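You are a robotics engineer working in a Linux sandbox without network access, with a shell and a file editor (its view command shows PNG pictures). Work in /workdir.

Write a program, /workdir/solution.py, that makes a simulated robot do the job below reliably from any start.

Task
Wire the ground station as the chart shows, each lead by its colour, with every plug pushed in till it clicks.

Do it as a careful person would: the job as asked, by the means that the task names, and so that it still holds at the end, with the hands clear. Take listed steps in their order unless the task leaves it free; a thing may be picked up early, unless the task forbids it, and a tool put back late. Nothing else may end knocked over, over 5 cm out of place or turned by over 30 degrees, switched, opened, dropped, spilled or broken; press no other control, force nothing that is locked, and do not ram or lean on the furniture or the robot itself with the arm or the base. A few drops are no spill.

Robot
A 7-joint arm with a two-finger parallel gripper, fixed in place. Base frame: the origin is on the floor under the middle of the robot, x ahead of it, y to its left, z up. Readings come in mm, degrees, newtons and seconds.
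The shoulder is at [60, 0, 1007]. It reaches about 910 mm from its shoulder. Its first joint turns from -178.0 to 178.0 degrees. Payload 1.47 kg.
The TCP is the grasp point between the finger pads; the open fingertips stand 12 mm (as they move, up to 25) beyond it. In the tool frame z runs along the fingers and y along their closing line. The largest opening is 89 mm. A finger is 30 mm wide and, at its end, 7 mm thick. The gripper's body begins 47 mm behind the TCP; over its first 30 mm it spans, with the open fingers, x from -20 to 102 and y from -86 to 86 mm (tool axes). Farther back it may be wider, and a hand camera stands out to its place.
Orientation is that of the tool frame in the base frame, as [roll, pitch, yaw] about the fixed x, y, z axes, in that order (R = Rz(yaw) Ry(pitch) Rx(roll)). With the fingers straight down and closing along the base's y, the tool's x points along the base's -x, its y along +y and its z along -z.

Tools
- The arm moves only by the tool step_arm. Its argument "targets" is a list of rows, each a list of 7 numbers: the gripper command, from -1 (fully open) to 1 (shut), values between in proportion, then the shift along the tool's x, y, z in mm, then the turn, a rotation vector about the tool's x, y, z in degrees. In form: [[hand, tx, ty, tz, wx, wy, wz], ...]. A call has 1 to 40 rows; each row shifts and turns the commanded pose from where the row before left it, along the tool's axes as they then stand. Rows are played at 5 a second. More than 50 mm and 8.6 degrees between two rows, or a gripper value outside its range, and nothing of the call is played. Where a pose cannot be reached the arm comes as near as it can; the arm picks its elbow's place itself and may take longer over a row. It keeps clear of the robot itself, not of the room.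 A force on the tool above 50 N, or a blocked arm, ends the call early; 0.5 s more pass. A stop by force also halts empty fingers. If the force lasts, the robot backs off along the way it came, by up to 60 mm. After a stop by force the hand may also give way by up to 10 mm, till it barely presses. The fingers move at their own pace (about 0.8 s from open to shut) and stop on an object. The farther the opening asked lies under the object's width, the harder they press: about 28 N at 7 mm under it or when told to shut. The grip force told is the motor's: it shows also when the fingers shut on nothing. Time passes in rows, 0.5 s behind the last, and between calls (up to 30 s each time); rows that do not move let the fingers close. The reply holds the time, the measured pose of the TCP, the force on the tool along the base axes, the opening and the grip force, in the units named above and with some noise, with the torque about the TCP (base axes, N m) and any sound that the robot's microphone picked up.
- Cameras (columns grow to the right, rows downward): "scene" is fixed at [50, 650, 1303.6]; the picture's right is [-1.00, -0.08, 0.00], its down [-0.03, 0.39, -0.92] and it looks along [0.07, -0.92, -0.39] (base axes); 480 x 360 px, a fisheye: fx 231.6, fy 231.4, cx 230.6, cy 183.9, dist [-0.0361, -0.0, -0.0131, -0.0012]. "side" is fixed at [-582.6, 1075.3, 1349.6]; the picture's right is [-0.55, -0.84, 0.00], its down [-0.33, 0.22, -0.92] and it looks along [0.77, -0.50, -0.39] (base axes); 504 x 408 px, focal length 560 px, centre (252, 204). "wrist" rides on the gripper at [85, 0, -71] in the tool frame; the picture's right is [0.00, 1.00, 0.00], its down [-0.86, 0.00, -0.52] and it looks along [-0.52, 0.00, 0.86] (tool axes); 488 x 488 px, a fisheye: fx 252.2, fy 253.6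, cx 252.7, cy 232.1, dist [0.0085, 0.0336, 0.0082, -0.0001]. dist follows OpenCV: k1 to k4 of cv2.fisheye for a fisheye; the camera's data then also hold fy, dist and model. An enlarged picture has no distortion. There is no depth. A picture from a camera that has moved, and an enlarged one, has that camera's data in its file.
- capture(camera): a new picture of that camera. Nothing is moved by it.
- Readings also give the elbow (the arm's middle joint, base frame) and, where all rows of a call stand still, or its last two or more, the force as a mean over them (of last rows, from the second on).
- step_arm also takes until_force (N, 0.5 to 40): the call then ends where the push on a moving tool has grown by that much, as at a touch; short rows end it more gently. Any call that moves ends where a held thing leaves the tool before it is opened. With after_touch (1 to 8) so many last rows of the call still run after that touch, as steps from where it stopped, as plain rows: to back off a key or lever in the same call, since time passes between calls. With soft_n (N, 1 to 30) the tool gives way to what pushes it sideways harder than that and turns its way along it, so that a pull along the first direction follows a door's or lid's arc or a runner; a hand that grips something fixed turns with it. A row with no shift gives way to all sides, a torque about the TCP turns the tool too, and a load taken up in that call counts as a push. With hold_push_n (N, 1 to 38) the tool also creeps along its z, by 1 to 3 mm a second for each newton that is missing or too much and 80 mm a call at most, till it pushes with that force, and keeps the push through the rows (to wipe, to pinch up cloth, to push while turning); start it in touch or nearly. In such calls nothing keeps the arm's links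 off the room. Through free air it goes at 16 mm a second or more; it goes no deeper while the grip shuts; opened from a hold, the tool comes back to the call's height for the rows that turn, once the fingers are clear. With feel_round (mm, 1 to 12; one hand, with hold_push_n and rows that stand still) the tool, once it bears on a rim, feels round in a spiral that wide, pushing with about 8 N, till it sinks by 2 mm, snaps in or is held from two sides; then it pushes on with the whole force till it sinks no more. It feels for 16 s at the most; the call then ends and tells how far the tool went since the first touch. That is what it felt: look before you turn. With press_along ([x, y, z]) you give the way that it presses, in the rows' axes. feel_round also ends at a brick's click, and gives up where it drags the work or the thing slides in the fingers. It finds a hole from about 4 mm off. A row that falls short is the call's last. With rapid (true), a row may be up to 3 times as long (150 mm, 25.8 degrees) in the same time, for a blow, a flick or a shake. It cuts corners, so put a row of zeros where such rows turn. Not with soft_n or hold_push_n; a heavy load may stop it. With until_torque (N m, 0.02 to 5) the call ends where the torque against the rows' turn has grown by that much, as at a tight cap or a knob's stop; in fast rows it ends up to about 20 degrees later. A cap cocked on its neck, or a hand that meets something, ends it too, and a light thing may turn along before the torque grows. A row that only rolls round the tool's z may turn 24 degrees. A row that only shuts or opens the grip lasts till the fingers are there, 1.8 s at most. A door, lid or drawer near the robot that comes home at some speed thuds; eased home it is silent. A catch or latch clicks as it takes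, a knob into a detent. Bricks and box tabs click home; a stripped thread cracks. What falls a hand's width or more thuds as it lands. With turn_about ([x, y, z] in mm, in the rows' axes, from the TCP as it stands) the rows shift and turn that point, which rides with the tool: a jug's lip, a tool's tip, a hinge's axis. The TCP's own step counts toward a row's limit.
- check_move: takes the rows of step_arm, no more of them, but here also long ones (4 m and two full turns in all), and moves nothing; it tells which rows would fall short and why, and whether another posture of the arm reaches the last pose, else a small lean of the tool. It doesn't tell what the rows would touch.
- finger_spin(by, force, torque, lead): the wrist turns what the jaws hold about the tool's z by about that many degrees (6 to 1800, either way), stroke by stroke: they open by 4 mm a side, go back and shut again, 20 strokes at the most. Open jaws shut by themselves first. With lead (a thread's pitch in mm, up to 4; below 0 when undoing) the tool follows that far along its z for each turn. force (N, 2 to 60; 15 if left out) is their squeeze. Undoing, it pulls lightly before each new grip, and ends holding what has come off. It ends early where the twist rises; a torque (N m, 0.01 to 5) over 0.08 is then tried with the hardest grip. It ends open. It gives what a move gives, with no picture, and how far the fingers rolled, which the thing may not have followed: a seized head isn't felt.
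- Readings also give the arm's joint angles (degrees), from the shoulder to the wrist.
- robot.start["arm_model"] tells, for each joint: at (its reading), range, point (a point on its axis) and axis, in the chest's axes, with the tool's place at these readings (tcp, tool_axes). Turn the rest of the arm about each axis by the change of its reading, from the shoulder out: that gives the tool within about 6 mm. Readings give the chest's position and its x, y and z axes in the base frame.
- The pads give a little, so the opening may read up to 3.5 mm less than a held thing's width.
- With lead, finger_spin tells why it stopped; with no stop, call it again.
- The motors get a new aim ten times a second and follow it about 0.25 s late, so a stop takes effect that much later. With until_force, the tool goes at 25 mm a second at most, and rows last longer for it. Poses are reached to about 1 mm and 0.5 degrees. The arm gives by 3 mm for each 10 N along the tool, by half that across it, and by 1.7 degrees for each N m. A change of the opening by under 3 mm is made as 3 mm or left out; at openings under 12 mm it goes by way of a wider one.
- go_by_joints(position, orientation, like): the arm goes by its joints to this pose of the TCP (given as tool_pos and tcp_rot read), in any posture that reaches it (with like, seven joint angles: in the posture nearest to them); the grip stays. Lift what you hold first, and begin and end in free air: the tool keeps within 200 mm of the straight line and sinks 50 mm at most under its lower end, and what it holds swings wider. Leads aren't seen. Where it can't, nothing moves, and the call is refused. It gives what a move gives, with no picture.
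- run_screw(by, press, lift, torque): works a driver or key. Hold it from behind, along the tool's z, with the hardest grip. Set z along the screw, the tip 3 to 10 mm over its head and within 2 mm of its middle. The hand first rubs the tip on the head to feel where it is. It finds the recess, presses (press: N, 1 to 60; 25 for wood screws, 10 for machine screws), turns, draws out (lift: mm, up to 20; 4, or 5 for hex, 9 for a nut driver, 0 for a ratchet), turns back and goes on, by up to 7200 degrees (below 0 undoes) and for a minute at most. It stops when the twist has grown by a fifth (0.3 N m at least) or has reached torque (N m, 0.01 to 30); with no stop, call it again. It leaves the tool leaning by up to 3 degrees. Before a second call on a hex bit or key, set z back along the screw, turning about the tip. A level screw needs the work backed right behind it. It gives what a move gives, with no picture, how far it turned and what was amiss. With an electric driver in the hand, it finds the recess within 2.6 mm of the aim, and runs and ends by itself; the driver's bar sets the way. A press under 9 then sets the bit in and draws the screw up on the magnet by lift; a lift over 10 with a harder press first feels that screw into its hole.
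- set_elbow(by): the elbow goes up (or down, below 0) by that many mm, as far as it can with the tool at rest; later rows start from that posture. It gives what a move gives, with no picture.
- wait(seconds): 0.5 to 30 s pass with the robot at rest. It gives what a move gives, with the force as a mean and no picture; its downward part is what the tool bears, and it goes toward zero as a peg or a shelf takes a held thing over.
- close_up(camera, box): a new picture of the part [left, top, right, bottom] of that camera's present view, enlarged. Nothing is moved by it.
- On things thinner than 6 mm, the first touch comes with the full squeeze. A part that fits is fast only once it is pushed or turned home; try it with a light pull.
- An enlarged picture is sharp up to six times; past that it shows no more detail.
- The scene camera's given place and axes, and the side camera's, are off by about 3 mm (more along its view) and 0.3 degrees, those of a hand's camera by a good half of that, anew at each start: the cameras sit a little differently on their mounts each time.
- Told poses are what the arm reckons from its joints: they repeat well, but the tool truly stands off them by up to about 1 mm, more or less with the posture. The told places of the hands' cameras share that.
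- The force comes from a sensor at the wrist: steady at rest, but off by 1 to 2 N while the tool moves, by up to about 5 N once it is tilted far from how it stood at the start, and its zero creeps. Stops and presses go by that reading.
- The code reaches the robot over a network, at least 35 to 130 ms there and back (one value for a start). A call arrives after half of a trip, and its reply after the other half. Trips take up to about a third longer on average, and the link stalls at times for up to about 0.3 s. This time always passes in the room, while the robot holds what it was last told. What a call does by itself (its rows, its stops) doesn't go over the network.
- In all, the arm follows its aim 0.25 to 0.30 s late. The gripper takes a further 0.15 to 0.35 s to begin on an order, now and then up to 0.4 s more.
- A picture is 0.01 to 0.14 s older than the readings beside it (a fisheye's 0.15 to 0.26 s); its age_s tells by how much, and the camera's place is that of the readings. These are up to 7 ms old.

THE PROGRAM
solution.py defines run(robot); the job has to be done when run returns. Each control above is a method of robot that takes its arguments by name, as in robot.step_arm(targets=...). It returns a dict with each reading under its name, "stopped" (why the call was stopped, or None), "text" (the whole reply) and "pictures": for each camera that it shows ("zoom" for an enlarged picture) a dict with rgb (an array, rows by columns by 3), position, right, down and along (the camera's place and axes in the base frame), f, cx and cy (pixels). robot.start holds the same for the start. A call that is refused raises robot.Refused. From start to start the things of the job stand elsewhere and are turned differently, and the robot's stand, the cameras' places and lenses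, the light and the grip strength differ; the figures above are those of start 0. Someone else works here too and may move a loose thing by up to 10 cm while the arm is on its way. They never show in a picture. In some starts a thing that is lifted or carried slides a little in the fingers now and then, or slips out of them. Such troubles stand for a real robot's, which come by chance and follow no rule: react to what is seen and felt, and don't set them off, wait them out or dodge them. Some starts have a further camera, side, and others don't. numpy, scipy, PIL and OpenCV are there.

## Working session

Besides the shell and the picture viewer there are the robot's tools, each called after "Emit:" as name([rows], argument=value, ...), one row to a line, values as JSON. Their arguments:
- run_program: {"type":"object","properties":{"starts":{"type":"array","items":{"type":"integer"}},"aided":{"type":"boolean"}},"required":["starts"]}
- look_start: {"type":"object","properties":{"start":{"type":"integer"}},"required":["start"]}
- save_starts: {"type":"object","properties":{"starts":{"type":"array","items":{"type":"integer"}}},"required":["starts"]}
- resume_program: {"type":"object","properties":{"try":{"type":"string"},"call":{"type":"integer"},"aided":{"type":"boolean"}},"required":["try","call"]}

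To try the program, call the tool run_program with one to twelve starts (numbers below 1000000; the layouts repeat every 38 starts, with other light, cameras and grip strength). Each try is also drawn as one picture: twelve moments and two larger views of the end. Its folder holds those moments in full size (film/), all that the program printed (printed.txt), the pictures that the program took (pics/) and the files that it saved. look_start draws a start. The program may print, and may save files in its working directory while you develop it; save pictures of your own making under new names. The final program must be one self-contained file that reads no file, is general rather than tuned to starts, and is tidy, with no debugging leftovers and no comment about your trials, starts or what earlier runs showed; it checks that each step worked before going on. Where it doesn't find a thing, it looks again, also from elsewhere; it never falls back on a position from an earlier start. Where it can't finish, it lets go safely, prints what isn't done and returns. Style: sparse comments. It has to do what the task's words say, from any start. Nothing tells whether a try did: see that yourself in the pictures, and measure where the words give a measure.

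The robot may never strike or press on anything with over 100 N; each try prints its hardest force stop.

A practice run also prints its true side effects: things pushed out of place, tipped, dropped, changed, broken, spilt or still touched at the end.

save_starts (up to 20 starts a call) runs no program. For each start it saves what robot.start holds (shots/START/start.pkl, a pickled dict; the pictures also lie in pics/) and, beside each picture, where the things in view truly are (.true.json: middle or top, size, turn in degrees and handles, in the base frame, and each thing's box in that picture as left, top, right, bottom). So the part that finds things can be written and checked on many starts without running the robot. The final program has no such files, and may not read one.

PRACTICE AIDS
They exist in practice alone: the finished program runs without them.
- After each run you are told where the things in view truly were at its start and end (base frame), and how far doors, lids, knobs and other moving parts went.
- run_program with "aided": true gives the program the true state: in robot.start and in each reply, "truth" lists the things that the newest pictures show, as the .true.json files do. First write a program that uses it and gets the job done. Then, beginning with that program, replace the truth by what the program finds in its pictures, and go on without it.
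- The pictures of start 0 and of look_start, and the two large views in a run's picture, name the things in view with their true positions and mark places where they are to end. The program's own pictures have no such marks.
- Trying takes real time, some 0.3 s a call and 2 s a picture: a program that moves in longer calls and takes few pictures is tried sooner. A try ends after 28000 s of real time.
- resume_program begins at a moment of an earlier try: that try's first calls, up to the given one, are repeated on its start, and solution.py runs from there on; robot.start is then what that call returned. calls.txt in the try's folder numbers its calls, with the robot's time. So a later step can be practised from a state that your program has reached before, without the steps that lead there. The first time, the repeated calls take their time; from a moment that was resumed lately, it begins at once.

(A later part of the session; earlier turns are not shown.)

Emit:
run_program(starts=[0,5,10,20,29,28,18,36,17,7,19,11], aided=true)

```text
start 0: the program crashed; ended at 39 s after 21 calls; force stops 0; side effects: none; picture: runs/007_start0/film.png
truly, at the start (base frame, mm): red lead middle [167.0, 548.0, 754.0]; red plug middle [86.0, 639.0, 756.0], turned 40.0 degrees; red plug middle [244.0, 453.0, 756.0], turned -140.0 degrees; yellow lead middle [321.0, 479.0, 753.0]; yellow plug middle [178.0, 646.0, 756.0], turned 41.0 degrees; yellow plug middle [467.0, 316.0, 756.0], turned -139.0 degrees; green lead middle [622.0, 164.0, 755.0]; green plug middle [563.0, 273.0, 757.0], turned 28.0 degrees; green plug middle [698.0, 65.0, 757.0], turned -140.0 degrees; blue lead middle [563.0, 227.0, 753.0]; blue plug middle [376.0, 365.0, 756.0], turned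 53.0 degrees; ground station middle [577.0, 473.0, 848.0], turned -45.0 degrees
truly, at the end (base frame, mm): red lead middle [167.0, 548.0, 754.0]; red plug middle [86.0, 639.0, 756.0], turned 40.0 degrees; red plug middle [244.0, 453.0, 756.0], turned -140.0 degrees; yellow lead middle [321.0, 479.0, 753.0]; yellow plug middle [178.0, 646.0, 756.0], turned 41.0 degrees; yellow plug middle [467.0, 316.0, 756.0], turned -139.0 degrees; green lead middle [622.0, 164.0, 755.0]; green plug middle [563.0, 273.0, 757.0], turned 28.0 degrees; green plug middle [698.0, 65.0, 757.0], turned -140.0 degrees; blue lead middle [563.0, 227.0, 753.0]; blue plug middle [376.0, 365.0, 756.0], turned 53.0 degrees; ground station middle [577.0, 473.0, 848.0], turned -45.0 degrees
[473.95833656 370.62918885   0.        ] -43.5 0.6850254878269181
upright True ['elbow: [54.0, -0.0, 1305.0]', 'chest position: [0.1, 0.1, 1007.0]', 'chest axes: [[1.0, 0.0, 0.0], [0.0, 1.0, 0.0], [0.0, 0.0, 1.0]]']
mid [ 6.0000e-01 -1.3450e+02  1.0592e+03  8.9900e+01  3.0000e-01  1.0000e-01] [35.8, -11.1, 3.9, 113.6, 1.0, 77.6, -7.0] [54.0, -0.0, 1305.0] 4.2
top [-3.302e+02 -1.361e+02  9.672e+02  9.010e+01 -2.000e-01 -2.000e-01] [53.5, 7.7, 29.0, 108.7, -4.5, 64.5, 37.6] [90.1, 83.0, 1291.1] 7.1
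top [ 1.000e+00 -1.355e+02  9.689e+02  9.000e+01 -2.000e-01 -3.000e-01] [37.8, -9.4, 2.4, 126.9, 0.3, 62.2, -6.5] [62.0, 4.0, 1305.2] 9.9
top [ 3.308e+02 -1.354e+02  9.698e+02  9.000e+01 -1.000e-01 -2.000e-01] [16.8, 18.0, -14.4, 94.1, 4.8, 68.3, -45.1] [197.2, 28.1, 1270.1] 12.6
side [ 2.239e+02 -1.042e+02  8.794e+02 -2.480e+01 -0.000e+00 -3.000e-01] [39.1, 17.2, -25.3, 112.0, 8.8, 52.6, 77.9] [177.0, 66.2, 1273.1] 16.7
side [-1.890e+01 -1.019e+02  8.783e+02 -3.510e+01  3.000e-01 -4.000e-01] [57.8, 3.5, -14.6, 128.5, 0.6, 48.0, 121.5] [108.0, 51.0, 1295.9] 19.2
side [-2.317e+02 -1.188e+02  8.773e+02 -1.500e+01  2.000e-01 -5.000e-01] [70.0, 7.2, -0.1, 123.9, -0.6, 49.0, 128.8] [90.0, 83.0, 1290.9] 21.5
side [-1.791e+02 -1.116e+02  8.778e+02  1.999e+02  2.000e-01  5.000e-01] [50.9, 5.4, 12.8, 126.3, -2.2, 48.6, -91.3] [100.0, 68.0, 1293.9] 28.0
side [ 5.820e+01 -1.150e+02  8.792e+02  2.048e+02  3.000e-01  3.000e-01] [33.8, 3.1, -0.4, 128.8, -0.5, 48.2, -127.6] [117.0, 38.2, 1297.0] 30.3
side [ 2.455e+02 -1.335e+02  8.800e+02  1.848e+02 -2.000e-01  3.000e-01] [21.1, 13.4, -9.7, 115.5, 2.8, 50.9, -131.4] [172.8, 34.1, 1280.1] 32.4
Traceback (most recent call last):
  File "solution.py", line 340, in run
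    arm.go(cam(-60,-20,1200,90),cam(-60,20,1200,-50));snap('chart')
    ~~~~~~^^^^^^^^^^^^^^^^^^^^^^^^^^^^^^^^^^^^^^^^^^^
  File "solution.py", line 271, in go
    raise Trouble(f"the arm stopped on its way ({stopped})")
<run_path>.Trouble: the arm stopped on its way (out of reach)

start 5: the program crashed; ended at 12 s after 7 calls; force stops 0; side effects: none; picture: runs/007_start5/film.png
truly, at the start (base frame, mm): red lead middle [360.0, -209.0, 754.0]; red plug middle [426.0, -106.0, 756.0], turned -34.0 degrees; red plug middle [289.0, -309.0, 756.0], turned 146.0 degrees; yellow lead middle [370.0, -308.0, 753.0]; yellow plug middle [552.0, -185.0, 756.0], turned -55.0 degrees; yellow plug middle [191.0, -436.0, 756.0], turned 125.0 degrees; green lead middle [2.0, -634.0, 754.0]; green plug middle [98.0, -556.0, 756.0], turned -50.0 degrees; green plug middle [-92.0, -717.0, 756.0], turned 130.0 degrees; blue lead middle [42.0, -496.0, 753.0]; blue plug middle [206.0, -332.0, 756.0], turned -46.0 degrees; blue plug middle [-126.0, -656.0, 756.0], turned 134.0 degrees
truly, at the end (base frame, mm): red lead middle [360.0, -209.0, 754.0]; red plug middle [426.0, -106.0, 756.0], turned -34.0 degrees; red plug middle [289.0, -309.0, 756.0], turned 146.0 degrees; yellow lead middle [370.0, -308.0, 753.0]; yellow plug middle [552.0, -185.0, 756.0], turned -55.0 degrees; yellow plug middle [191.0, -436.0, 756.0], turned 125.0 degrees; green lead middle [2.0, -634.0, 754.0]; green plug middle [98.0, -556.0, 756.0], turned -50.0 degrees; green plug middle [-92.0, -717.0, 756.0], turned 130.0 degrees; blue lead middle [42.0, -496.0, 753.0]; blue plug middle [206.0, -332.0, 756.0], turned -46.0 degrees; blue plug middle [-126.0, -656.0, 756.0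], turned 134.0 degrees; top plate middle [-182.0, -928.0, 767.0], turned -139.0 degrees; motor arm middle [-350.0, -935.0, 767.0], turned 49.0 degrees; motor arm middle [-305.0, -986.0, 767.0], turned 42.0 degrees; motor arm middle [-261.0, -1024.0, 767.0], turned 47.0 degrees
[ 166.37298791 -530.95791885    0.        ] -136.0 0.6642401591031122
upright True ['elbow: [64.1, -6.0, 1305.0]', 'chest position: [0.0, 0.0, 1006.9]', 'chest axes: [[1.0, 0.0, 0.0], [0.0, 1.0, 0.0], [0.0, 0.0, 1.0]]']
mid [-0.0000e+00 -1.3520e+02  1.0591e+03  8.9900e+01 -2.0000e-01  0.0000e+00] [-93.4, -9.0, 4.7, 111.5, 0.6, 77.3, -42.8] [64.1, -6.0, 1305.0] 4.1
top [-3.311e+02 -1.357e+02  9.698e+02  9.000e+01 -2.000e-01  0.000e+00] [-71.3, -33.3, 27.9, 143.2, 15.9, 67.8, -7.6] [43.9, 123.8, 1276.9] 6.8
top [ 3.000e-01 -1.353e+02  9.688e+02  9.000e+01  1.000e-01  1.000e-01] [-88.6, -6.6, 0.2, 123.9, 0.0, 62.8, -42.4] [60.9, -18.2, 1303.9] 9.6
Traceback (most recent call last):
  File "solution.py", line 337, in run
    arm.go(cam(x,-50,1040,90));snap('top')
    ~~~~~~^^^^^^^^^^^^^^^^^^^^
  File "solution.py", line 271, in go
    raise Trouble(f"the arm stopped on its way ({stopped})")
<run_path>.Trouble: the arm stopped on its way (out of reach)

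start 10: the program crashed; ended at 37 s after 21 calls; force stops 0; side effects: none; picture: runs/007_start10/film.png
truly, at the start (base frame, mm): red lead middle [322.0, 483.0, 754.0]; red plug middle [229.0, 563.0, 756.0], turned 48.0 degrees; red plug middle [410.0, 398.0, 756.0], turned -132.0 degrees; yellow lead middle [434.0, 444.0, 753.0]; yellow plug middle [284.0, 604.0, 756.0], turned 44.0 degrees; yellow plug middle [588.0, 288.0, 756.0], turned -136.0 degrees; green lead middle [768.0, 99.0, 754.0]; green plug middle [657.0, 156.0, 756.0], turned 61.0 degrees; blue lead middle [684.0, 157.0, 754.0]; blue plug middle [507.0, 306.0, 756.0], turned 49.0 degrees; blue plug middle [855.0, 1.0, 757.0], turned -126.0 degrees
truly, at the end (base frame, mm): red lead middle [322.0, 483.0, 754.0]; red plug middle [229.0, 563.0, 756.0], turned 48.0 degrees; red plug middle [410.0, 398.0, 756.0], turned -132.0 degrees; yellow lead middle [434.0, 444.0, 753.0]; yellow plug middle [284.0, 604.0, 756.0], turned 44.0 degrees; yellow plug middle [588.0, 288.0, 756.0], turned -136.0 degrees; green lead middle [768.0, 99.0, 754.0]; green plug middle [657.0, 156.0, 756.0], turned 61.0 degrees; blue lead middle [684.0, 157.0, 754.0]; blue plug middle [507.0, 306.0, 756.0], turned 49.0 degrees; ground station middle [708.0, 441.0, 848.0], turned -49.0 degrees
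truly, parts that move: yellow mailer right inner wall turns from 90 (shut) to 0 (open) degrees: -0 at the start, -0 to -0 on the way, -0 at the end; yellow mailer right wall top turns from 90 (shut) to 0 (open) degrees: -0 at the start, -0 to -0 on the way, -0 at the end
[589.83444288 361.36055378   0.        ] -50.0 0.30595759006170464
upright True ['elbow: [129.0, 44.0, 1292.8]', 'chest position: [0.0, -0.1, 1007.0]', 'chest axes: [[1.0, -0.0001, 0.0], [0.0001, 1.0, 0.0], [0.0, 0.0, 1.0]]']
mid [ 4.0000e-01 -1.3450e+02  1.0589e+03  8.9800e+01  1.0000e-01  2.0000e-01] [33.1, 5.8, -0.4, 94.9, 0.1, 79.5, -7.1] [129.0, 44.0, 1292.8] 4.1
top [-3.305e+02 -1.362e+02  9.684e+02  9.000e+01 -3.000e-01 -3.000e-01] [55.0, 19.5, 15.6, 92.3, -5.9, 68.9, 31.9] [132.0, 127.0, 1265.9] 6.8
top [ 6.000e-01 -1.361e+02  9.691e+02  9.010e+01 -1.000e-01 -4.000e-01] [30.4, 6.7, 2.4, 108.7, -0.3, 64.3, -7.2] [133.0, 44.9, 1292.1] 9.5
top [ 3.301e+02 -1.347e+02  9.700e+02  9.020e+01 -1.000e-01 -2.000e-01] [6.5, 35.2, -7.2, 67.7, 4.3, 77.1, -40.5] [271.0, 18.0, 1215.9] 12.4
side [ 2.236e+02 -1.032e+02  8.793e+02 -2.490e+01  1.000e-01  1.000e-01] [31.9, 33.7, -26.0, 88.7, 16.2, 61.4, 76.9] [243.0, 86.9, 1225.0] 16.5
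side [-1.890e+01 -1.009e+02  8.790e+02 -3.490e+01  4.000e-01  1.000e-01] [58.9, 20.0, -26.1, 108.6, 10.7, 53.4, 112.8] [154.0, 112.1, 1266.1] 19.0
side [-2.319e+02 -1.185e+02  8.783e+02 -1.490e+01  2.000e-01  0.000e+00] [71.9, 20.3, -15.5, 106.7, 6.4, 53.8, 118.5] [120.1, 137.1, 1263.9] 21.3
side [-1.798e+02 -1.109e+02  8.793e+02  1.999e+02 -2.000e-01  2.000e-01] [40.7, 18.8, 12.9, 108.3, -5.3, 53.2, -93.8] [161.2, 101.9, 1268.1] 27.8
side [ 5.750e+01 -1.142e+02  8.795e+02  2.049e+02 -3.000e-01  2.000e-01] [24.0, 17.9, 3.2, 109.1, -1.1, 52.7, -127.2] [186.9, 60.0, 1269.9] 30.1
side [ 2.450e+02 -1.324e+02  8.798e+02  1.851e+02 -2.000e-01  2.000e-01] [11.6, 27.9, -3.6, 94.0, 1.9, 57.9, -127.7] [241.0, 33.9, 1241.0] 32.2
Traceback (most recent call last):
  File "solution.py", line 340, in run
    arm.go(cam(-60,-20,1200,90),cam(-60,20,1200,-50));snap('chart')
    ~~~~~~^^^^^^^^^^^^^^^^^^^^^^^^^^^^^^^^^^^^^^^^^^^
  File "solution.py", line 271, in go
    raise Trouble(f"the arm stopped on its way ({stopped})")
<run_path>.Trouble: the arm stopped on its way (out of reach)

start 20: the program ran to its end; ended at 39 s after 24 calls; force stops 0; side effects: none; picture: runs/007_start20/film.png
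truly, at the start (base frame, mm): red lead middle [378.0, 660.0, 754.0]; red plug middle [377.0, 782.0, 756.0], turned -1.0 degrees; red plug middle [374.0, 537.0, 756.0], turned 179.0 degrees; yellow lead middle [405.0, 521.0, 753.0]; yellow plug middle [420.0, 740.0, 756.0], turned -3.0 degrees; yellow plug middle [395.0, 302.0, 756.0], turned 177.0 degrees; green lead middle [410.0, 47.0, 754.0]; green plug middle [400.0, 172.0, 756.0], turned 6.0 degrees; green plug middle [426.0, -76.0, 756.0], turned -174.0 degrees; blue lead middle [357.0, 172.0, 753.0]; blue plug middle [362.0, 405.0, 756.0], turned -2.0 degrees; blue plug middle [346.0, -60.0, 756.0], turned 178.0 degrees
truly, at the end (base frame, mm): red lead middle [378.0, 660.0, 754.0]; red plug middle [377.0, 782.0, 756.0], turned -1.0 degrees; red plug middle [374.0, 537.0, 756.0], turned 179.0 degrees; yellow lead middle [405.0, 521.0, 753.0]; yellow plug middle [420.0, 740.0, 756.0], turned -3.0 degrees; yellow plug middle [395.0, 302.0, 756.0], turned 177.0 degrees; green lead middle [410.0, 47.0, 754.0]; green plug middle [400.0, 172.0, 756.0], turned 6.0 degrees; green plug middle [426.0, -76.0, 756.0], turned -174.0 degrees; blue lead middle [357.0, 172.0, 753.0]; blue plug middle [362.0, 405.0, 756.0], turned -2.0 degrees; blue plug middle [346.0, -60.0, 756.0], turned 178.0 degrees; ground station middle [585.0, 292.0, 848.0], turned -89.0 degrees
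[449.45385199 286.90077929   0.        ] -87.0 0.5304203612270387
upright True ['elbow: [24.0, -33.0, 1301.0]', 'chest position: [-0.0, 0.1, 1007.0]', 'chest axes: [[1.0, 0.0, 0.0], [0.0, 1.0, 0.0], [0.0, 0.0, 1.0]]']
mid [-3.000e-01 -1.350e+02  1.059e+03  9.000e+01  2.000e-01  1.000e-01] [44.8, -19.6, 2.4, 121.5, 1.1, 78.0, 43.8] [24.0, -33.0, 1301.0] 4.8
top [-3.308e+02 -1.350e+02  9.700e+02  9.000e+01 -1.000e-01  3.000e-01] [62.2, 40.6, 11.5, 59.3, -7.3, 80.9, 69.1] [157.9, 208.2, 1196.0] 8.6
top [-3.000e-01 -1.350e+02  9.691e+02  9.000e+01  1.000e-01  1.000e-01] [42.9, -17.5, 4.3, 134.4, 1.6, 63.1, 43.3] [28.9, -23.1, 1301.9] 11.3
top [ 3.305e+02 -1.350e+02  9.685e+02  9.000e+01  1.000e-01  1.000e-01] [23.5, -45.3, -27.9, 149.8, -20.2, 73.1, 6.3] [-91.1, -93.1, 1246.0] 14.0
side [ 2.228e+02 -1.042e+02  8.789e+02 -2.480e+01 -1.000e-01 -1.000e-01] [6.4, -26.1, 4.9, 157.2, 2.8, 48.9, 120.9] [-21.9, -4.9, 1292.9] 18.1
side [-3.580e+01 -1.479e+02  8.800e+02 -1.900e+00 -0.000e+00  3.000e-01] [24.9, -8.0, 27.6, 140.2, 5.3, 46.8, 137.5] [55.1, 23.9, 1304.0] 20.6
side [-2.331e+02 -1.625e+02  8.798e+02  1.530e+01 -1.000e-01  4.000e-01] [38.4, 24.3, 32.6, 104.2, -15.1, 55.7, 149.0] [167.9, 121.8, 1255.9] 22.7
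side [-1.804e+02 -1.115e+02  8.797e+02  2.000e+02 -1.000e-01 -3.000e-01] [4.5, 34.0, 64.5, 108.1, -35.2, 60.6, -29.5] [238.0, 60.9, 1236.9] 28.7
side [ 5.680e+01 -1.144e+02  8.795e+02  2.047e+02  1.000e-01 -2.000e-01] [-71.6, 36.3, 113.1, 144.9, -39.6, 58.3, -47.8] [154.9, -134.0, 1255.0] 31.0
side [ 244.3 -133.4  879.1  185.1    0.     0. ] [-113.2, 59.6, 123.2, 158.7, -49.2, 72.6, -49.8] [6.9, -235.9, 1180.0] 33.1
chart [-1.4390e+02  3.1100e+01  1.1287e+03 -7.3000e+00 -1.0000e-01 -1.0000e-01] [-115.7, -38.5, 137.6, 41.5, 25.9, 106.5, 130.8] [184.1, 176.0, 1212.3] 39.0

start 29: the program ran to its end; ended at 40 s after 23 calls; force stops 0; side effects: none; picture: runs/007_start29/film.png
truly, at the start (base frame, mm): red lead middle [361.0, 152.0, 754.0]; red plug middle [358.0, 274.0, 756.0], turned 0.0 degrees; red plug middle [359.0, 30.0, 756.0], turned -180.0 degrees; yellow lead middle [407.0, 78.0, 753.0]; yellow plug middle [417.0, 297.0, 756.0], turned -2.0 degrees; yellow plug middle [402.0, -142.0, 756.0], turned 178.0 degrees; green lead middle [405.0, -379.0, 754.0]; green plug middle [409.0, -255.0, 756.0], turned 0.0 degrees; green plug middle [407.0, -504.0, 756.0], turned 180.0 degrees; blue lead middle [333.0, -276.0, 753.0]; blue plug middle [332.0, -44.0, 756.0], turned -1.0 degrees; blue plug middle [327.0, -509.0, 756.0], turned 179.0 degrees; controller box middle [497.0, 490.0, 759.0], turned -82.0 degrees; ground station middle [600.0, -109.0, 848.0], turned -87.0 degrees
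truly, at the end (base frame, mm): red lead middle [361.0, 152.0, 754.0]; red plug middle [358.0, 274.0, 756.0], turned 0.0 degrees; red plug middle [359.0, 30.0, 756.0], turned -180.0 degrees; yellow lead middle [407.0, 78.0, 753.0]; yellow plug middle [417.0, 297.0, 756.0], turned -2.0 degrees; yellow plug middle [402.0, -142.0, 756.0], turned 178.0 degrees; green lead middle [405.0, -379.0, 754.0]; green plug middle [409.0, -255.0, 756.0], turned 0.0 degrees; green plug middle [407.0, -504.0, 756.0], turned 180.0 degrees; blue lead middle [333.0, -276.0, 753.0]; blue plug middle [332.0, -44.0, 756.0], turned -1.0 degrees; blue plug middle [327.0, -509.0, 756.0], turned 179.0 degrees; ground station middle [600.0, -109.0, 848.0], turned -87.0 degrees; wiring chart middle [878.0, -14.0, 883.0], turned -89.0 degrees
[ 459.82454077 -114.86908869    0.        ] -85.0 0.5415535192506217
upright True ['elbow: [-59.9, 56.0, 1274.0]', 'chest position: [0.1, -0.1, 1007.0]', 'chest axes: [[1.0, 0.0, 0.0], [0.0, 1.0, 0.0], [0.0, 0.0, 1.0]]']
mid [-4.0000e-01 -1.3520e+02  1.0593e+03  9.0100e+01 -2.0000e-01  0.0000e+00] [-25.1, -36.6, -0.2, 134.0, -0.3, 82.5, -30.3] [-59.9, 56.0, 1274.0] 4.2
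top [-3.304e+02 -1.343e+02  9.695e+02  9.010e+01  2.000e-01  1.000e-01] [-9.3, -43.3, 40.8, 143.9, 28.0, 73.6, 9.3] [-103.9, 62.1, 1247.9] 7.0
top [ 1.000e+00 -1.349e+02  9.684e+02  9.000e+01  2.000e-01  1.000e-01] [-26.2, -35.4, 0.3, 148.1, 0.4, 67.4, -31.1] [-53.9, 56.1, 1275.8] 9.9
top [ 3.306e+02 -1.354e+02  9.677e+02  9.000e+01  2.000e-01  1.000e-01] [-38.3, 14.9, -21.3, 99.1, 5.9, 67.3, -66.3] [144.1, -91.1, 1277.8] 12.7
side [ 2.234e+02 -1.041e+02  8.786e+02 -2.510e+01  1.000e-01  2.000e-01] [-21.0, 7.0, -27.2, 124.9, 4.5, 49.0, 59.0] [128.0, -52.0, 1292.1] 16.9
side [-1.890e+01 -1.008e+02  8.782e+02 -3.500e+01  1.000e-01  2.000e-01] [-11.1, -23.4, -8.6, 155.2, -4.3, 47.9, 103.9] [-9.0, 5.8, 1297.0] 19.5
side [-2.325e+02 -1.172e+02  8.797e+02 -1.520e+01  1.000e-01  2.000e-01] [9.8, -31.8, 12.6, 160.6, 8.7, 50.7, 115.3] [-51.0, -8.0, 1283.0] 22.1
side [-1.795e+02 -1.099e+02  8.794e+02  1.997e+02 -0.000e+00 -2.000e-01] [45.9, -38.0, -35.8, 160.0, -25.7, 55.2, -83.0] [-19.9, -127.0, 1263.9] 28.7
side [ 6.480e+01 -1.387e+02  8.788e+02  1.877e+02 -1.000e-01 -1.000e-01] [26.8, -40.2, -60.7, 150.0, -40.5, 59.7, -106.3] [-70.9, -117.0, 1247.0] 31.2
side [ 2.439e+02 -1.585e+02  8.780e+02  1.677e+02  1.000e-01 -3.000e-01] [46.3, -30.7, -95.1, 125.5, -36.8, 57.8, -110.4] [-7.9, -146.9, 1257.0] 33.5
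chart [-1.1420e+02  8.5000e+01  1.1288e+03 -4.9300e+01 -3.0000e-01 -1.0000e-01] [-5.5, 0.9, 6.3, 89.2, 0.1, 90.2, 135.0] [117.0, 0.0, 1299.0] 40.0

start 28: the program ran to its end; ended at 39 s after 23 calls; force stops 0; side effects: none; picture: runs/007_start28/film.png
truly, at the start (base frame, mm): red lead middle [219.0, 302.0, 754.0]; red plug middle [140.0, 396.0, 756.0], turned 39.0 degrees; red plug middle [294.0, 206.0, 756.0], turned -141.0 degrees; yellow lead middle [358.0, 219.0, 753.0]; yellow plug middle [229.0, 397.0, 756.0], turned 37.0 degrees; yellow plug middle [492.0, 45.0, 756.0], turned -143.0 degrees; green lead middle [699.0, -28.0, 754.0]; green plug middle [584.0, 18.0, 756.0], turned 70.0 degrees; green plug middle [817.0, -69.0, 756.0], turned -110.0 degrees; blue lead middle [475.0, 102.0, 753.0]; blue plug middle [330.0, 284.0, 756.0], turned 38.0 degrees; blue plug middle [615.0, -83.0, 756.0], turned -142.0 degrees; ground station middle [553.0, 314.0, 848.0], turned -45.0 degrees; wiring chart middle [697.0, 550.0, 883.0], turned -44.0 degrees
truly, at the end (base frame, mm): red lead middle [219.0, 302.0, 754.0]; red plug middle [140.0, 396.0, 756.0], turned 39.0 degrees; red plug middle [294.0, 206.0, 756.0], turned -141.0 degrees; yellow lead middle [358.0, 219.0, 753.0]; yellow plug middle [229.0, 397.0, 756.0], turned 37.0 degrees; yellow plug middle [492.0, 45.0, 756.0], turned -143.0 degrees; green lead middle [699.0, -28.0, 754.0]; green plug middle [584.0, 18.0, 756.0], turned 70.0 degrees; blue lead middle [475.0, 102.0, 753.0]; blue plug middle [330.0, 284.0, 756.0], turned 38.0 degrees; blue plug middle [615.0, -83.0, 756.0], turned -142.0 degrees; ground station middle [553.0, 314.0, 848.0], turned -45.0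 degrees; wiring chart middle [697.0, 550.0, 883.0], turned -44.0 degrees
truly, parts that move: yellow mailer right inner wall turns from 90 (shut) to 0 (open) degrees: -0 at the start, -0 to -0 on the way, -0 at the end; yellow mailer right wall top turns from 90 (shut) to 0 (open) degrees: -0 at the start, -0 to -0 on the way, -0 at the end
[459.06837429 234.91704463   0.        ] -49.5 0.6816814951925249
upright True ['elbow: [-26.1, -39.9, 1289.2]', 'chest position: [0.1, -0.1, 1007.1]', 'chest axes: [[1.0, 0.0, 0.0], [0.0, 1.0, 0.0], [0.0, 0.0, 1.0]]']
mid [ 3.0000e-01 -1.3490e+02  1.0587e+03  9.0000e+01  1.0000e-01  1.0000e-01] [25.2, -28.8, 0.9, 128.9, 0.5, 80.1, -14.6] [-26.1, -39.9, 1289.2] 4.2
top [-3.305e+02 -1.347e+02  9.689e+02  9.000e+01  0.000e+00 -2.000e-01] [37.3, -15.4, 38.2, 129.2, 10.5, 63.3, 29.2] [10.0, 3.1, 1299.9] 7.0
top [ 3.000e-01 -1.354e+02  9.694e+02  9.000e+01  0.000e+00 -2.000e-01] [22.8, -27.6, 3.1, 142.7, 1.7, 64.7, -15.6] [-23.0, -32.0, 1291.0] 9.7
top [ 3.305e+02 -1.350e+02  9.701e+02  9.000e+01 -1.000e-01 -2.000e-01] [6.4, 10.2, -19.4, 104.6, 3.8, 65.7, -54.7] [162.2, -6.2, 1286.9] 12.5
side [ 2.232e+02 -1.038e+02  8.795e+02 -2.500e+01 -0.000e+00 -1.000e-01] [19.2, 5.9, -19.8, 125.7, 2.5, 48.8, 72.4] [141.0, 9.0, 1293.1] 16.6
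side [-1.910e+01 -1.014e+02  8.793e+02 -3.480e+01  2.000e-01 -1.000e-01] [35.5, -13.9, -4.7, 147.1, -1.8, 46.6, 116.4] [46.8, -14.7, 1304.1] 19.2
side [-2.315e+02 -1.177e+02  8.794e+02 -1.520e+01  1.000e-01 -1.000e-01] [50.3, -12.1, 14.3, 145.0, 3.8, 46.8, 126.3] [43.0, -1.0, 1304.1] 21.5
side [-1.798e+02 -1.107e+02  8.794e+02  1.998e+02 -2.000e-01  1.000e-01] [73.0, -14.6, -16.4, 147.2, -5.8, 46.8, -89.2] [67.0, -27.9, 1302.8] 28.0
side [ 5.920e+01 -1.170e+02  8.790e+02  2.026e+02 -1.000e-01  1.000e-01] [57.0, -15.9, -38.6, 145.5, -13.3, 47.7, -124.6] [64.9, -52.0, 1300.1] 30.4
side [ 2.458e+02 -1.412e+02  8.796e+02  1.795e+02 -1.000e-01  0.000e+00] [46.7, 5.7, -52.9, 128.2, 6.2, 48.4, -140.2] [132.1, 15.1, 1295.0] 32.5
chart [-1.2330e+02  7.6600e+01  1.1286e+03 -4.1700e+01  0.0000e+00 -1.0000e-01] [41.7, 13.9, 4.3, 72.9, -1.1, 93.3, 137.0] [147.9, 84.2, 1278.9] 39.3

start 18: the program ran to its end; ended at 40 s after 23 calls; force stops 0; side effects: none; picture: runs/007_start18/film.png
truly, at the start (base frame, mm): red lead middle [153.0, 429.0, 754.0]; red plug middle [104.0, 541.0, 756.0], turned 24.0 degrees; red plug middle [188.0, 312.0, 756.0], turned -165.0 degrees; yellow lead middle [314.0, 245.0, 754.0]; yellow plug middle [176.0, 408.0, 756.0], turned -154.0 degrees; yellow plug middle [503.0, 145.0, 756.0], turned 75.0 degrees; green lead middle [638.0, -28.0, 754.0]; green plug middle [542.0, 51.0, 756.0], turned 52.0 degrees; green plug middle [738.0, -103.0, 756.0], turned -128.0 degrees; blue lead middle [553.0, -13.0, 753.0]; blue plug middle [371.0, 130.0, 756.0], turned 57.0 degrees; blue plug middle [722.0, -172.0, 756.0], turned -133.0 degrees
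truly, at the end (base frame, mm): red lead middle [153.0, 429.0, 754.0]; red plug middle [104.0, 541.0, 756.0], turned 24.0 degrees; red plug middle [188.0, 312.0, 756.0], turned -165.0 degrees; yellow lead middle [314.0, 245.0, 754.0]; yellow plug middle [176.0, 408.0, 756.0], turned -154.0 degrees; yellow plug middle [503.0, 145.0, 756.0], turned 75.0 degrees; green lead middle [638.0, -28.0, 754.0]; green plug middle [542.0, 51.0, 756.0], turned 52.0 degrees; green plug middle [738.0, -103.0, 756.0], turned -128.0 degrees; blue lead middle [553.0, -13.0, 753.0]; blue plug middle [371.0, 130.0, 756.0], turned 57.0 degrees; blue plug middle [722.0, -172.0, 756.0], turned -133.0 degrees; ground station middle [595.0, 275.0, 848.0], turned -48.0 degrees; wiring chart middle [665.0, 594.0, 883.0], turned -45.0 degrees
[483.13237976 177.77375679   0.        ] -48.0 0.5455375474910614
upright True ['elbow: [-30.0, -23.9, 1290.2]', 'chest position: [0.1, 0.1, 1007.0]', 'chest axes: [[1.0, 0.0, 0.0], [0.0, 1.0, 0.0], [0.0, 0.0, 1.0]]']
mid [-3.000e-01 -1.348e+02  1.059e+03  9.000e+01 -1.000e-01 -1.000e-01] [14.9, -28.4, 0.2, 128.5, 0.1, 79.7, -26.9] [-30.0, -23.9, 1290.2] 4.8
top [-3.300e+02 -1.350e+02  9.694e+02  9.000e+01  1.000e-01  1.000e-01] [30.2, -30.4, 37.2, 138.9, 19.5, 67.4, 13.6] [-52.8, -29.1, 1280.9] 7.5
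top [ 1.400e+00 -1.351e+02  9.690e+02  9.000e+01  2.000e-01  1.000e-01] [13.1, -26.3, 1.5, 141.7, 0.9, 64.8, -27.9] [-21.0, -17.1, 1293.3] 10.3
top [ 3.316e+02 -1.354e+02  9.683e+02  8.990e+01  3.000e-01  1.000e-01] [-2.9, 19.6, -15.9, 92.2, 5.7, 69.3, -62.0] [205.0, -22.2, 1266.2] 13.2
side [ 2.242e+02 -1.045e+02  8.788e+02 -2.500e+01 -2.000e-01  2.000e-01] [16.5, 12.6, -24.4, 117.8, 6.8, 51.1, 61.3] [171.9, 10.9, 1282.1] 17.3
side [ -18.9 -101.3  878.6  -35.    -0.     0. ] [29.3, -14.3, -9.0, 147.5, -3.0, 46.8, 105.7] [44.9, -18.3, 1303.9] 19.8
side [-2.310e+02 -1.175e+02  8.793e+02 -1.530e+01 -3.000e-01  0.000e+00] [47.9, -21.0, 8.3, 153.0, 4.1, 48.0, 116.3] [17.1, -36.9, 1298.9] 22.0
side [-1.789e+02 -1.105e+02  8.793e+02  1.999e+02  1.000e-01  0.000e+00] [79.7, -25.0, -33.0, 153.0, -17.5, 49.8, -91.0] [73.0, -86.9, 1291.2] 28.5
side [ 6.470e+01 -1.336e+02  8.789e+02  1.916e+02  0.000e+00 -2.000e-01] [67.5, -23.3, -60.1, 144.0, -25.8, 51.3, -117.3] [66.6, -102.0, 1285.8] 31.0
side [ 2.450e+02 -1.528e+02  8.789e+02  1.721e+02 -0.000e+00 -1.000e-01] [106.5, -20.1, -115.4, 120.3, -22.7, 53.2, -120.2] [140.0, -103.0, 1274.0] 33.1
chart [-1.1390e+02  8.4700e+01  1.1282e+03 -4.9100e+01 -4.0000e-01 -1.0000e-01] [43.0, 10.6, -6.1, 77.4, 1.3, 92.4, 134.2] [140.9, 68.0, 1285.0] 40.1

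start 36: the program ran to its end; ended at 41 s after 23 calls; force stops 0; side effects: none; picture: runs/007_start36/film.png
truly, at the start (base frame, mm): red lead middle [196.0, 309.0, 754.0]; red plug middle [116.0, 401.0, 756.0], turned 40.0 degrees; red plug middle [272.0, 213.0, 756.0], turned -140.0 degrees; yellow lead middle [280.0, 326.0, 753.0]; yellow plug middle [134.0, 490.0, 756.0], turned 42.0 degrees; yellow plug middle [430.0, 166.0, 756.0], turned -138.0 degrees; green lead middle [598.0, -11.0, 754.0]; green plug middle [522.0, 88.0, 756.0], turned 39.0 degrees; green plug middle [678.0, -106.0, 756.0], turned -141.0 degrees; blue lead middle [537.0, 89.0, 753.0]; blue plug middle [370.0, 251.0, 756.0], turned 45.0 degrees; blue plug middle [699.0, -77.0, 756.0], turned -135.0 degrees
truly, at the end (base frame, mm): red lead middle [196.0, 309.0, 754.0]; red plug middle [116.0, 401.0, 756.0], turned 40.0 degrees; red plug middle [272.0, 213.0, 756.0], turned -140.0 degrees; yellow lead middle [280.0, 326.0, 753.0]; yellow plug middle [134.0, 490.0, 756.0], turned 42.0 degrees; yellow plug middle [430.0, 166.0, 756.0], turned -138.0 degrees; green lead middle [598.0, -11.0, 754.0]; green plug middle [522.0, 88.0, 756.0], turned 39.0 degrees; green plug middle [678.0, -106.0, 756.0], turned -141.0 degrees; blue lead middle [537.0, 89.0, 753.0]; blue plug middle [370.0, 251.0, 756.0], turned 45.0 degrees; blue plug middle [699.0, -77.0, 756.0], turned -135.0 degrees; ground station middle [564.0, 316.0, 848.0], turned -48.0 degrees; wiring chart middle [717.0, 551.0, 883.0], turned -45.0 degrees
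truly, parts that move: yellow mailer right inner wall turns from 90 (shut) to 0 (open) degrees: -0 at the start, -0 to -0 on the way, -0 at the end; yellow mailer right wall top turns from 90 (shut) to 0 (open) degrees: -0 at the start, -0 to -0 on the way, -0 at the end
[462.96555282 214.50347868   0.        ] -48.0 0.4510426192055019
upright True ['elbow: [-34.1, -33.0, 1287.0]', 'chest position: [0.1, -0.1, 1007.1]', 'chest axes: [[1.0, 0.0, 0.0], [0.0, 1.0, 0.0], [0.0, 0.0, 1.0]]']
mid [-5.0000e-01 -1.3510e+02  1.0592e+03  9.0100e+01 -2.0000e-01  1.0000e-01] [20.3, -29.7, 1.7, 129.5, 0.6, 80.3, -20.4] [-34.1, -33.0, 1287.0] 5.6
top [-3.302e+02 -1.340e+02  9.698e+02  8.990e+01  2.000e-01 -2.000e-01] [35.1, -22.8, 38.0, 134.0, 15.4, 64.8, 22.4] [-20.1, -17.0, 1293.0] 8.3
top [ 9.000e-01 -1.351e+02  9.688e+02  8.990e+01  3.000e-01 -1.000e-01] [19.8, -28.2, 1.9, 143.2, 1.4, 65.0, -21.0] [-27.0, -29.0, 1290.1] 11.1
top [ 3.314e+02 -1.357e+02  9.674e+02  8.990e+01  4.000e-01 -2.000e-01] [3.6, 13.8, -18.9, 100.3, 5.2, 66.9, -58.7] [179.0, -9.9, 1280.0] 13.8
side [ 2.238e+02 -1.040e+02  8.781e+02 -2.530e+01  0.000e+00  1.000e-01] [19.2, 8.1, -22.3, 123.4, 4.1, 49.2, 67.7] [151.0, 10.9, 1289.9] 18.0
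side [-1.850e+01 -1.005e+02  8.793e+02 -3.530e+01 -2.000e-01  4.000e-01] [34.1, -15.0, -7.3, 148.0, -2.0, 46.9, 111.7] [42.8, -20.1, 1304.1] 20.5
side [-2.317e+02 -1.171e+02  8.795e+02 -1.490e+01  0.000e+00  2.000e-01] [49.9, -16.7, 12.5, 149.3, 5.1, 47.1, 121.3] [29.2, -20.0, 1301.9] 22.9
side [-1.793e+02 -1.098e+02  8.795e+02  1.998e+02  1.000e-01 -3.000e-01] [79.2, -19.6, -25.6, 150.3, -10.9, 48.1, -89.6] [72.0, -57.2, 1298.8] 29.4
side [ 6.220e+01 -1.236e+02  8.788e+02  1.980e+02 -1.000e-01  0.000e+00] [64.2, -20.2, -50.0, 145.8, -20.4, 49.3, -120.5] [65.8, -80.1, 1293.9] 32.0
side [ 2.460e+02 -1.468e+02  8.776e+02  1.759e+02  0.000e+00 -3.000e-01] [56.1, 13.4, -66.4, 125.6, 16.2, 50.4, -148.3] [149.1, 46.1, 1287.2] 34.1
chart [-1.1860e+02  7.9700e+01  1.1289e+03 -4.4700e+01 -2.0000e-01  1.0000e-01] [44.0, 11.1, -1.4, 76.6, 0.5, 92.4, 135.4] [138.9, 74.1, 1284.1] 40.7

start 17: the program crashed; ended at 38 s after 21 calls; force stops 0; side effects: none; picture: runs/007_start17/film.png
truly, at the start (base frame, mm): red lead middle [249.0, 505.0, 754.0]; red plug middle [158.0, 586.0, 756.0], turned 47.0 degrees; red plug middle [336.0, 419.0, 756.0], turned -133.0 degrees; yellow lead middle [354.0, 378.0, 753.0]; yellow plug middle [199.0, 534.0, 756.0], turned 45.0 degrees; yellow plug middle [512.0, 226.0, 756.0], turned -135.0 degrees; green lead middle [642.0, 159.0, 754.0]; green plug middle [564.0, 256.0, 756.0], turned 40.0 degrees; green plug middle [725.0, 66.0, 756.0], turned -140.0 degrees; blue lead middle [629.0, 205.0, 753.0]; blue plug middle [460.0, 365.0, 756.0], turned 46.0 degrees; blue plug middle [793.0, 41.0, 756.0], turned -134.0 degrees
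truly, at the end (base frame, mm): red lead middle [249.0, 505.0, 754.0]; red plug middle [158.0, 586.0, 756.0], turned 47.0 degrees; red plug middle [336.0, 419.0, 756.0], turned -133.0 degrees; yellow lead middle [354.0, 378.0, 753.0]; yellow plug middle [199.0, 534.0, 756.0], turned 45.0 degrees; yellow plug middle [512.0, 226.0, 756.0], turned -135.0 degrees; green lead middle [642.0, 159.0, 754.0]; green plug middle [564.0, 256.0, 756.0], turned 40.0 degrees; green plug middle [725.0, 66.0, 756.0], turned -140.0 degrees; blue lead middle [629.0, 205.0, 753.0]; blue plug middle [460.0, 365.0, 756.0], turned 46.0 degrees; blue plug middle [793.0, 41.0, 756.0], turned -134.0 degrees; ground station middle [646.0, 414.0, 848.0], turned -45.0 degrees
[550.06691056 309.39618185   0.        ] -43.5 0.5016548452021451
upright True ['elbow: [80.9, 10.0, 1303.9]', 'chest position: [-0.1, 0.1, 1007.0]', 'chest axes: [[1.0, 0.0, 0.0], [0.0, 1.0, 0.0], [0.0, 0.0, 1.0]]']
mid [-2.0000e-01 -1.3530e+02  1.0591e+03  9.0000e+01  0.0000e+00  2.0000e-01] [29.8, -5.7, -1.7, 108.1, -0.2, 77.8, -18.3] [80.9, 10.0, 1303.9] 4.5
top [-3.295e+02 -1.347e+02  9.689e+02  9.010e+01  1.000e-01 -1.000e-01] [46.7, -0.8, 23.3, 117.5, 0.4, 63.0, 23.2] [75.1, 46.1, 1301.1] 7.2
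top [ 1.000e+00 -1.341e+02  9.692e+02  9.010e+01  1.000e-01 -1.000e-01] [27.1, -3.6, 0.8, 120.6, 0.2, 62.8, -18.8] [90.2, 16.1, 1302.9] 10.0
top [ 3.316e+02 -1.351e+02  9.690e+02  9.000e+01  1.000e-01 -2.000e-01] [4.8, 35.1, -9.8, 68.2, 5.9, 77.1, -51.1] [271.0, 8.8, 1217.0] 12.8
side [ 2.240e+02 -1.039e+02  8.791e+02 -2.510e+01  3.000e-01  1.000e-01] [29.0, 29.2, -25.6, 95.4, 14.5, 58.5, 67.2] [232.0, 69.0, 1240.1] 16.9
side [-1.840e+01 -1.002e+02  8.789e+02 -3.510e+01  2.000e-01  2.000e-01] [52.4, 8.2, -21.5, 123.2, 4.1, 49.0, 107.0] [129.9, 59.9, 1290.2] 19.3
side [-2.313e+02 -1.169e+02  8.791e+02 -1.500e+01  1.000e-01  1.000e-01] [65.0, 3.5, -7.3, 128.3, 0.6, 48.1, 115.8] [96.0, 61.1, 1296.0] 21.6
side [-1.793e+02 -1.098e+02  8.787e+02  1.999e+02 -2.000e-01  2.000e-01] [50.0, 3.4, 1.3, 128.5, -0.3, 47.9, -105.0] [103.9, 53.9, 1296.0] 28.0
side [ 6.020e+01 -1.195e+02  8.787e+02  2.008e+02 -2.000e-01  1.000e-01] [32.2, 9.3, -10.6, 121.2, 2.3, 49.4, -137.1] [148.0, 44.0, 1288.1] 30.2
side [ 246.4 -135.8  878.7  182.9   -0.     0. ] [19.9, 26.4, -18.6, 98.0, 9.7, 57.1, -141.6] [229.9, 43.9, 1247.1] 32.3
Traceback (most recent call last):
  File "solution.py", line 340, in run
    arm.go(cam(-60,-20,1200,90),cam(-60,20,1200,-50));snap('chart')
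    ~~~~~~^^^^^^^^^^^^^^^^^^^^^^^^^^^^^^^^^^^^^^^^^^^
  File "solution.py", line 271, in go
    raise Trouble(f"the arm stopped on its way ({stopped})")
<run_path>.Trouble: the arm stopped on its way (out of reach)

start 7: the program ran to its end; ended at 41 s after 23 calls; force stops 0; side effects: none; picture: runs/007_start7/film.png
truly, at the start (base frame, mm): red lead middle [206.0, 357.0, 754.0]; red plug middle [145.0, 463.0, 756.0], turned 29.0 degrees; red plug middle [262.0, 249.0, 756.0], turned -151.0 degrees; yellow lead middle [339.0, 231.0, 753.0]; yellow plug middle [197.0, 398.0, 756.0], turned 41.0 degrees; yellow plug middle [486.0, 68.0, 756.0], turned -139.0 degrees; green lead middle [676.0, -107.0, 754.0]; green plug middle [582.0, -26.0, 756.0], turned 50.0 degrees; green plug middle [774.0, -184.0, 756.0], turned -130.0 degrees; blue lead middle [696.0, -45.0, 753.0]; blue plug middle [514.0, 100.0, 756.0], turned 51.0 degrees; blue plug middle [874.0, -194.0, 756.0], turned -129.0 degrees; ground station middle [602.0, 257.0, 848.0], turned -44.0 degrees
truly, at the end (base frame, mm): red lead middle [206.0, 357.0, 754.0]; red plug middle [145.0, 463.0, 756.0], turned 29.0 degrees; red plug middle [262.0, 249.0, 756.0], turned -151.0 degrees; yellow lead middle [339.0, 231.0, 753.0]; yellow plug middle [197.0, 398.0, 756.0], turned 41.0 degrees; yellow plug middle [486.0, 68.0, 756.0], turned -139.0 degrees; green lead middle [676.0, -107.0, 754.0]; green plug middle [582.0, -26.0, 756.0], turned 50.0 degrees; green plug middle [774.0, -184.0, 756.0], turned -130.0 degrees; blue lead middle [696.0, -45.0, 753.0]; blue plug middle [514.0, 100.0, 756.0], turned 51.0 degrees; blue plug middle [874.0, -194.0, 756.0], turned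 -129.0 degrees; ground station middle [602.0, 257.0, 848.0], turned -44.0 degrees; wiring chart middle [738.0, 484.0, 883.0], turned -45.0 degrees
[500.66062061 145.47980912   0.        ] -44.0 0.6855583311304303
upright True ['elbow: [-16.1, -11.1, 1295.1]', 'chest position: [0.1, -0.2, 1007.1]', 'chest axes: [[1.0, 0.0, 0.0], [0.0, 1.0, 0.0], [0.0, 0.0, 1.0]]']
mid [-3.0000e-01 -1.3480e+02  1.0587e+03  8.9800e+01 -2.0000e-01  1.0000e-01] [8.2, -25.2, 0.0, 126.1, -0.2, 79.0, -37.6] [-16.1, -11.1, 1295.1] 4.0
top [-3.307e+02 -1.363e+02  9.696e+02  8.990e+01  1.000e-01 -1.000e-01] [27.3, -43.0, 34.1, 146.5, 23.7, 72.6, 0.3] [-103.0, -51.0, 1251.2] 6.8
top [ 9.000e-01 -1.351e+02  9.692e+02  9.030e+01  2.000e-01 -1.000e-01] [6.3, -23.1, 1.3, 139.2, 0.8, 63.9, -39.2] [-7.1, -6.1, 1296.9] 9.9
top [ 3.307e+02 -1.339e+02  9.677e+02  9.030e+01  2.000e-01 -1.000e-01] [-9.0, 29.1, -11.3, 77.9, 5.9, 73.7, -66.8] [243.9, -38.8, 1238.2] 12.9
side [ 2.230e+02 -1.031e+02  8.787e+02 -2.480e+01  2.000e-01  3.000e-01] [13.9, 19.6, -25.2, 109.0, 10.7, 53.7, 52.4] [204.0, 13.0, 1266.8] 17.1
side [-1.97e+01 -1.01e+02  8.79e+02 -3.48e+01  0.00e+00  1.00e-01] [28.3, -12.9, -14.6, 145.7, -4.3, 46.8, 95.7] [51.9, -19.0, 1303.9] 19.8
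side [-2.315e+02 -1.185e+02  8.796e+02 -1.500e+01  2.000e-01  4.000e-01] [45.9, -29.0, 3.0, 159.3, 2.4, 49.3, 106.1] [-9.0, -66.9, 1289.0] 22.2
side [-1.797e+02 -1.110e+02  8.800e+02  2.001e+02 -1.000e-01 -1.000e-01] [83.9, -36.3, -45.1, 155.9, -30.5, 55.5, -92.7] [82.0, -147.0, 1264.9] 28.9
side [ 6.540e+01 -1.466e+02  8.792e+02  1.824e+02 -1.000e-01  0.000e+00] [75.3, -30.9, -73.1, 140.0, -36.4, 55.8, -111.1] [73.8, -145.9, 1266.0] 31.5
side [ 2.431e+02 -1.607e+02  8.790e+02  1.662e+02  1.000e-01 -2.000e-01] [105.7, -34.9, -111.6, 110.1, -37.2, 61.5, -112.3] [157.0, -163.9, 1236.1] 33.8
chart [-1.138e+02  8.530e+01  1.130e+03 -5.000e+01 -1.000e-01 -0.000e+00] [43.9, 7.6, -10.6, 81.1, 1.4, 91.5, 127.4] [131.0, 54.9, 1290.9] 40.5

start 19: the program ran to its end; ended at 41 s after 23 calls; force stops 0; side effects: none; picture: runs/007_start19/film.png
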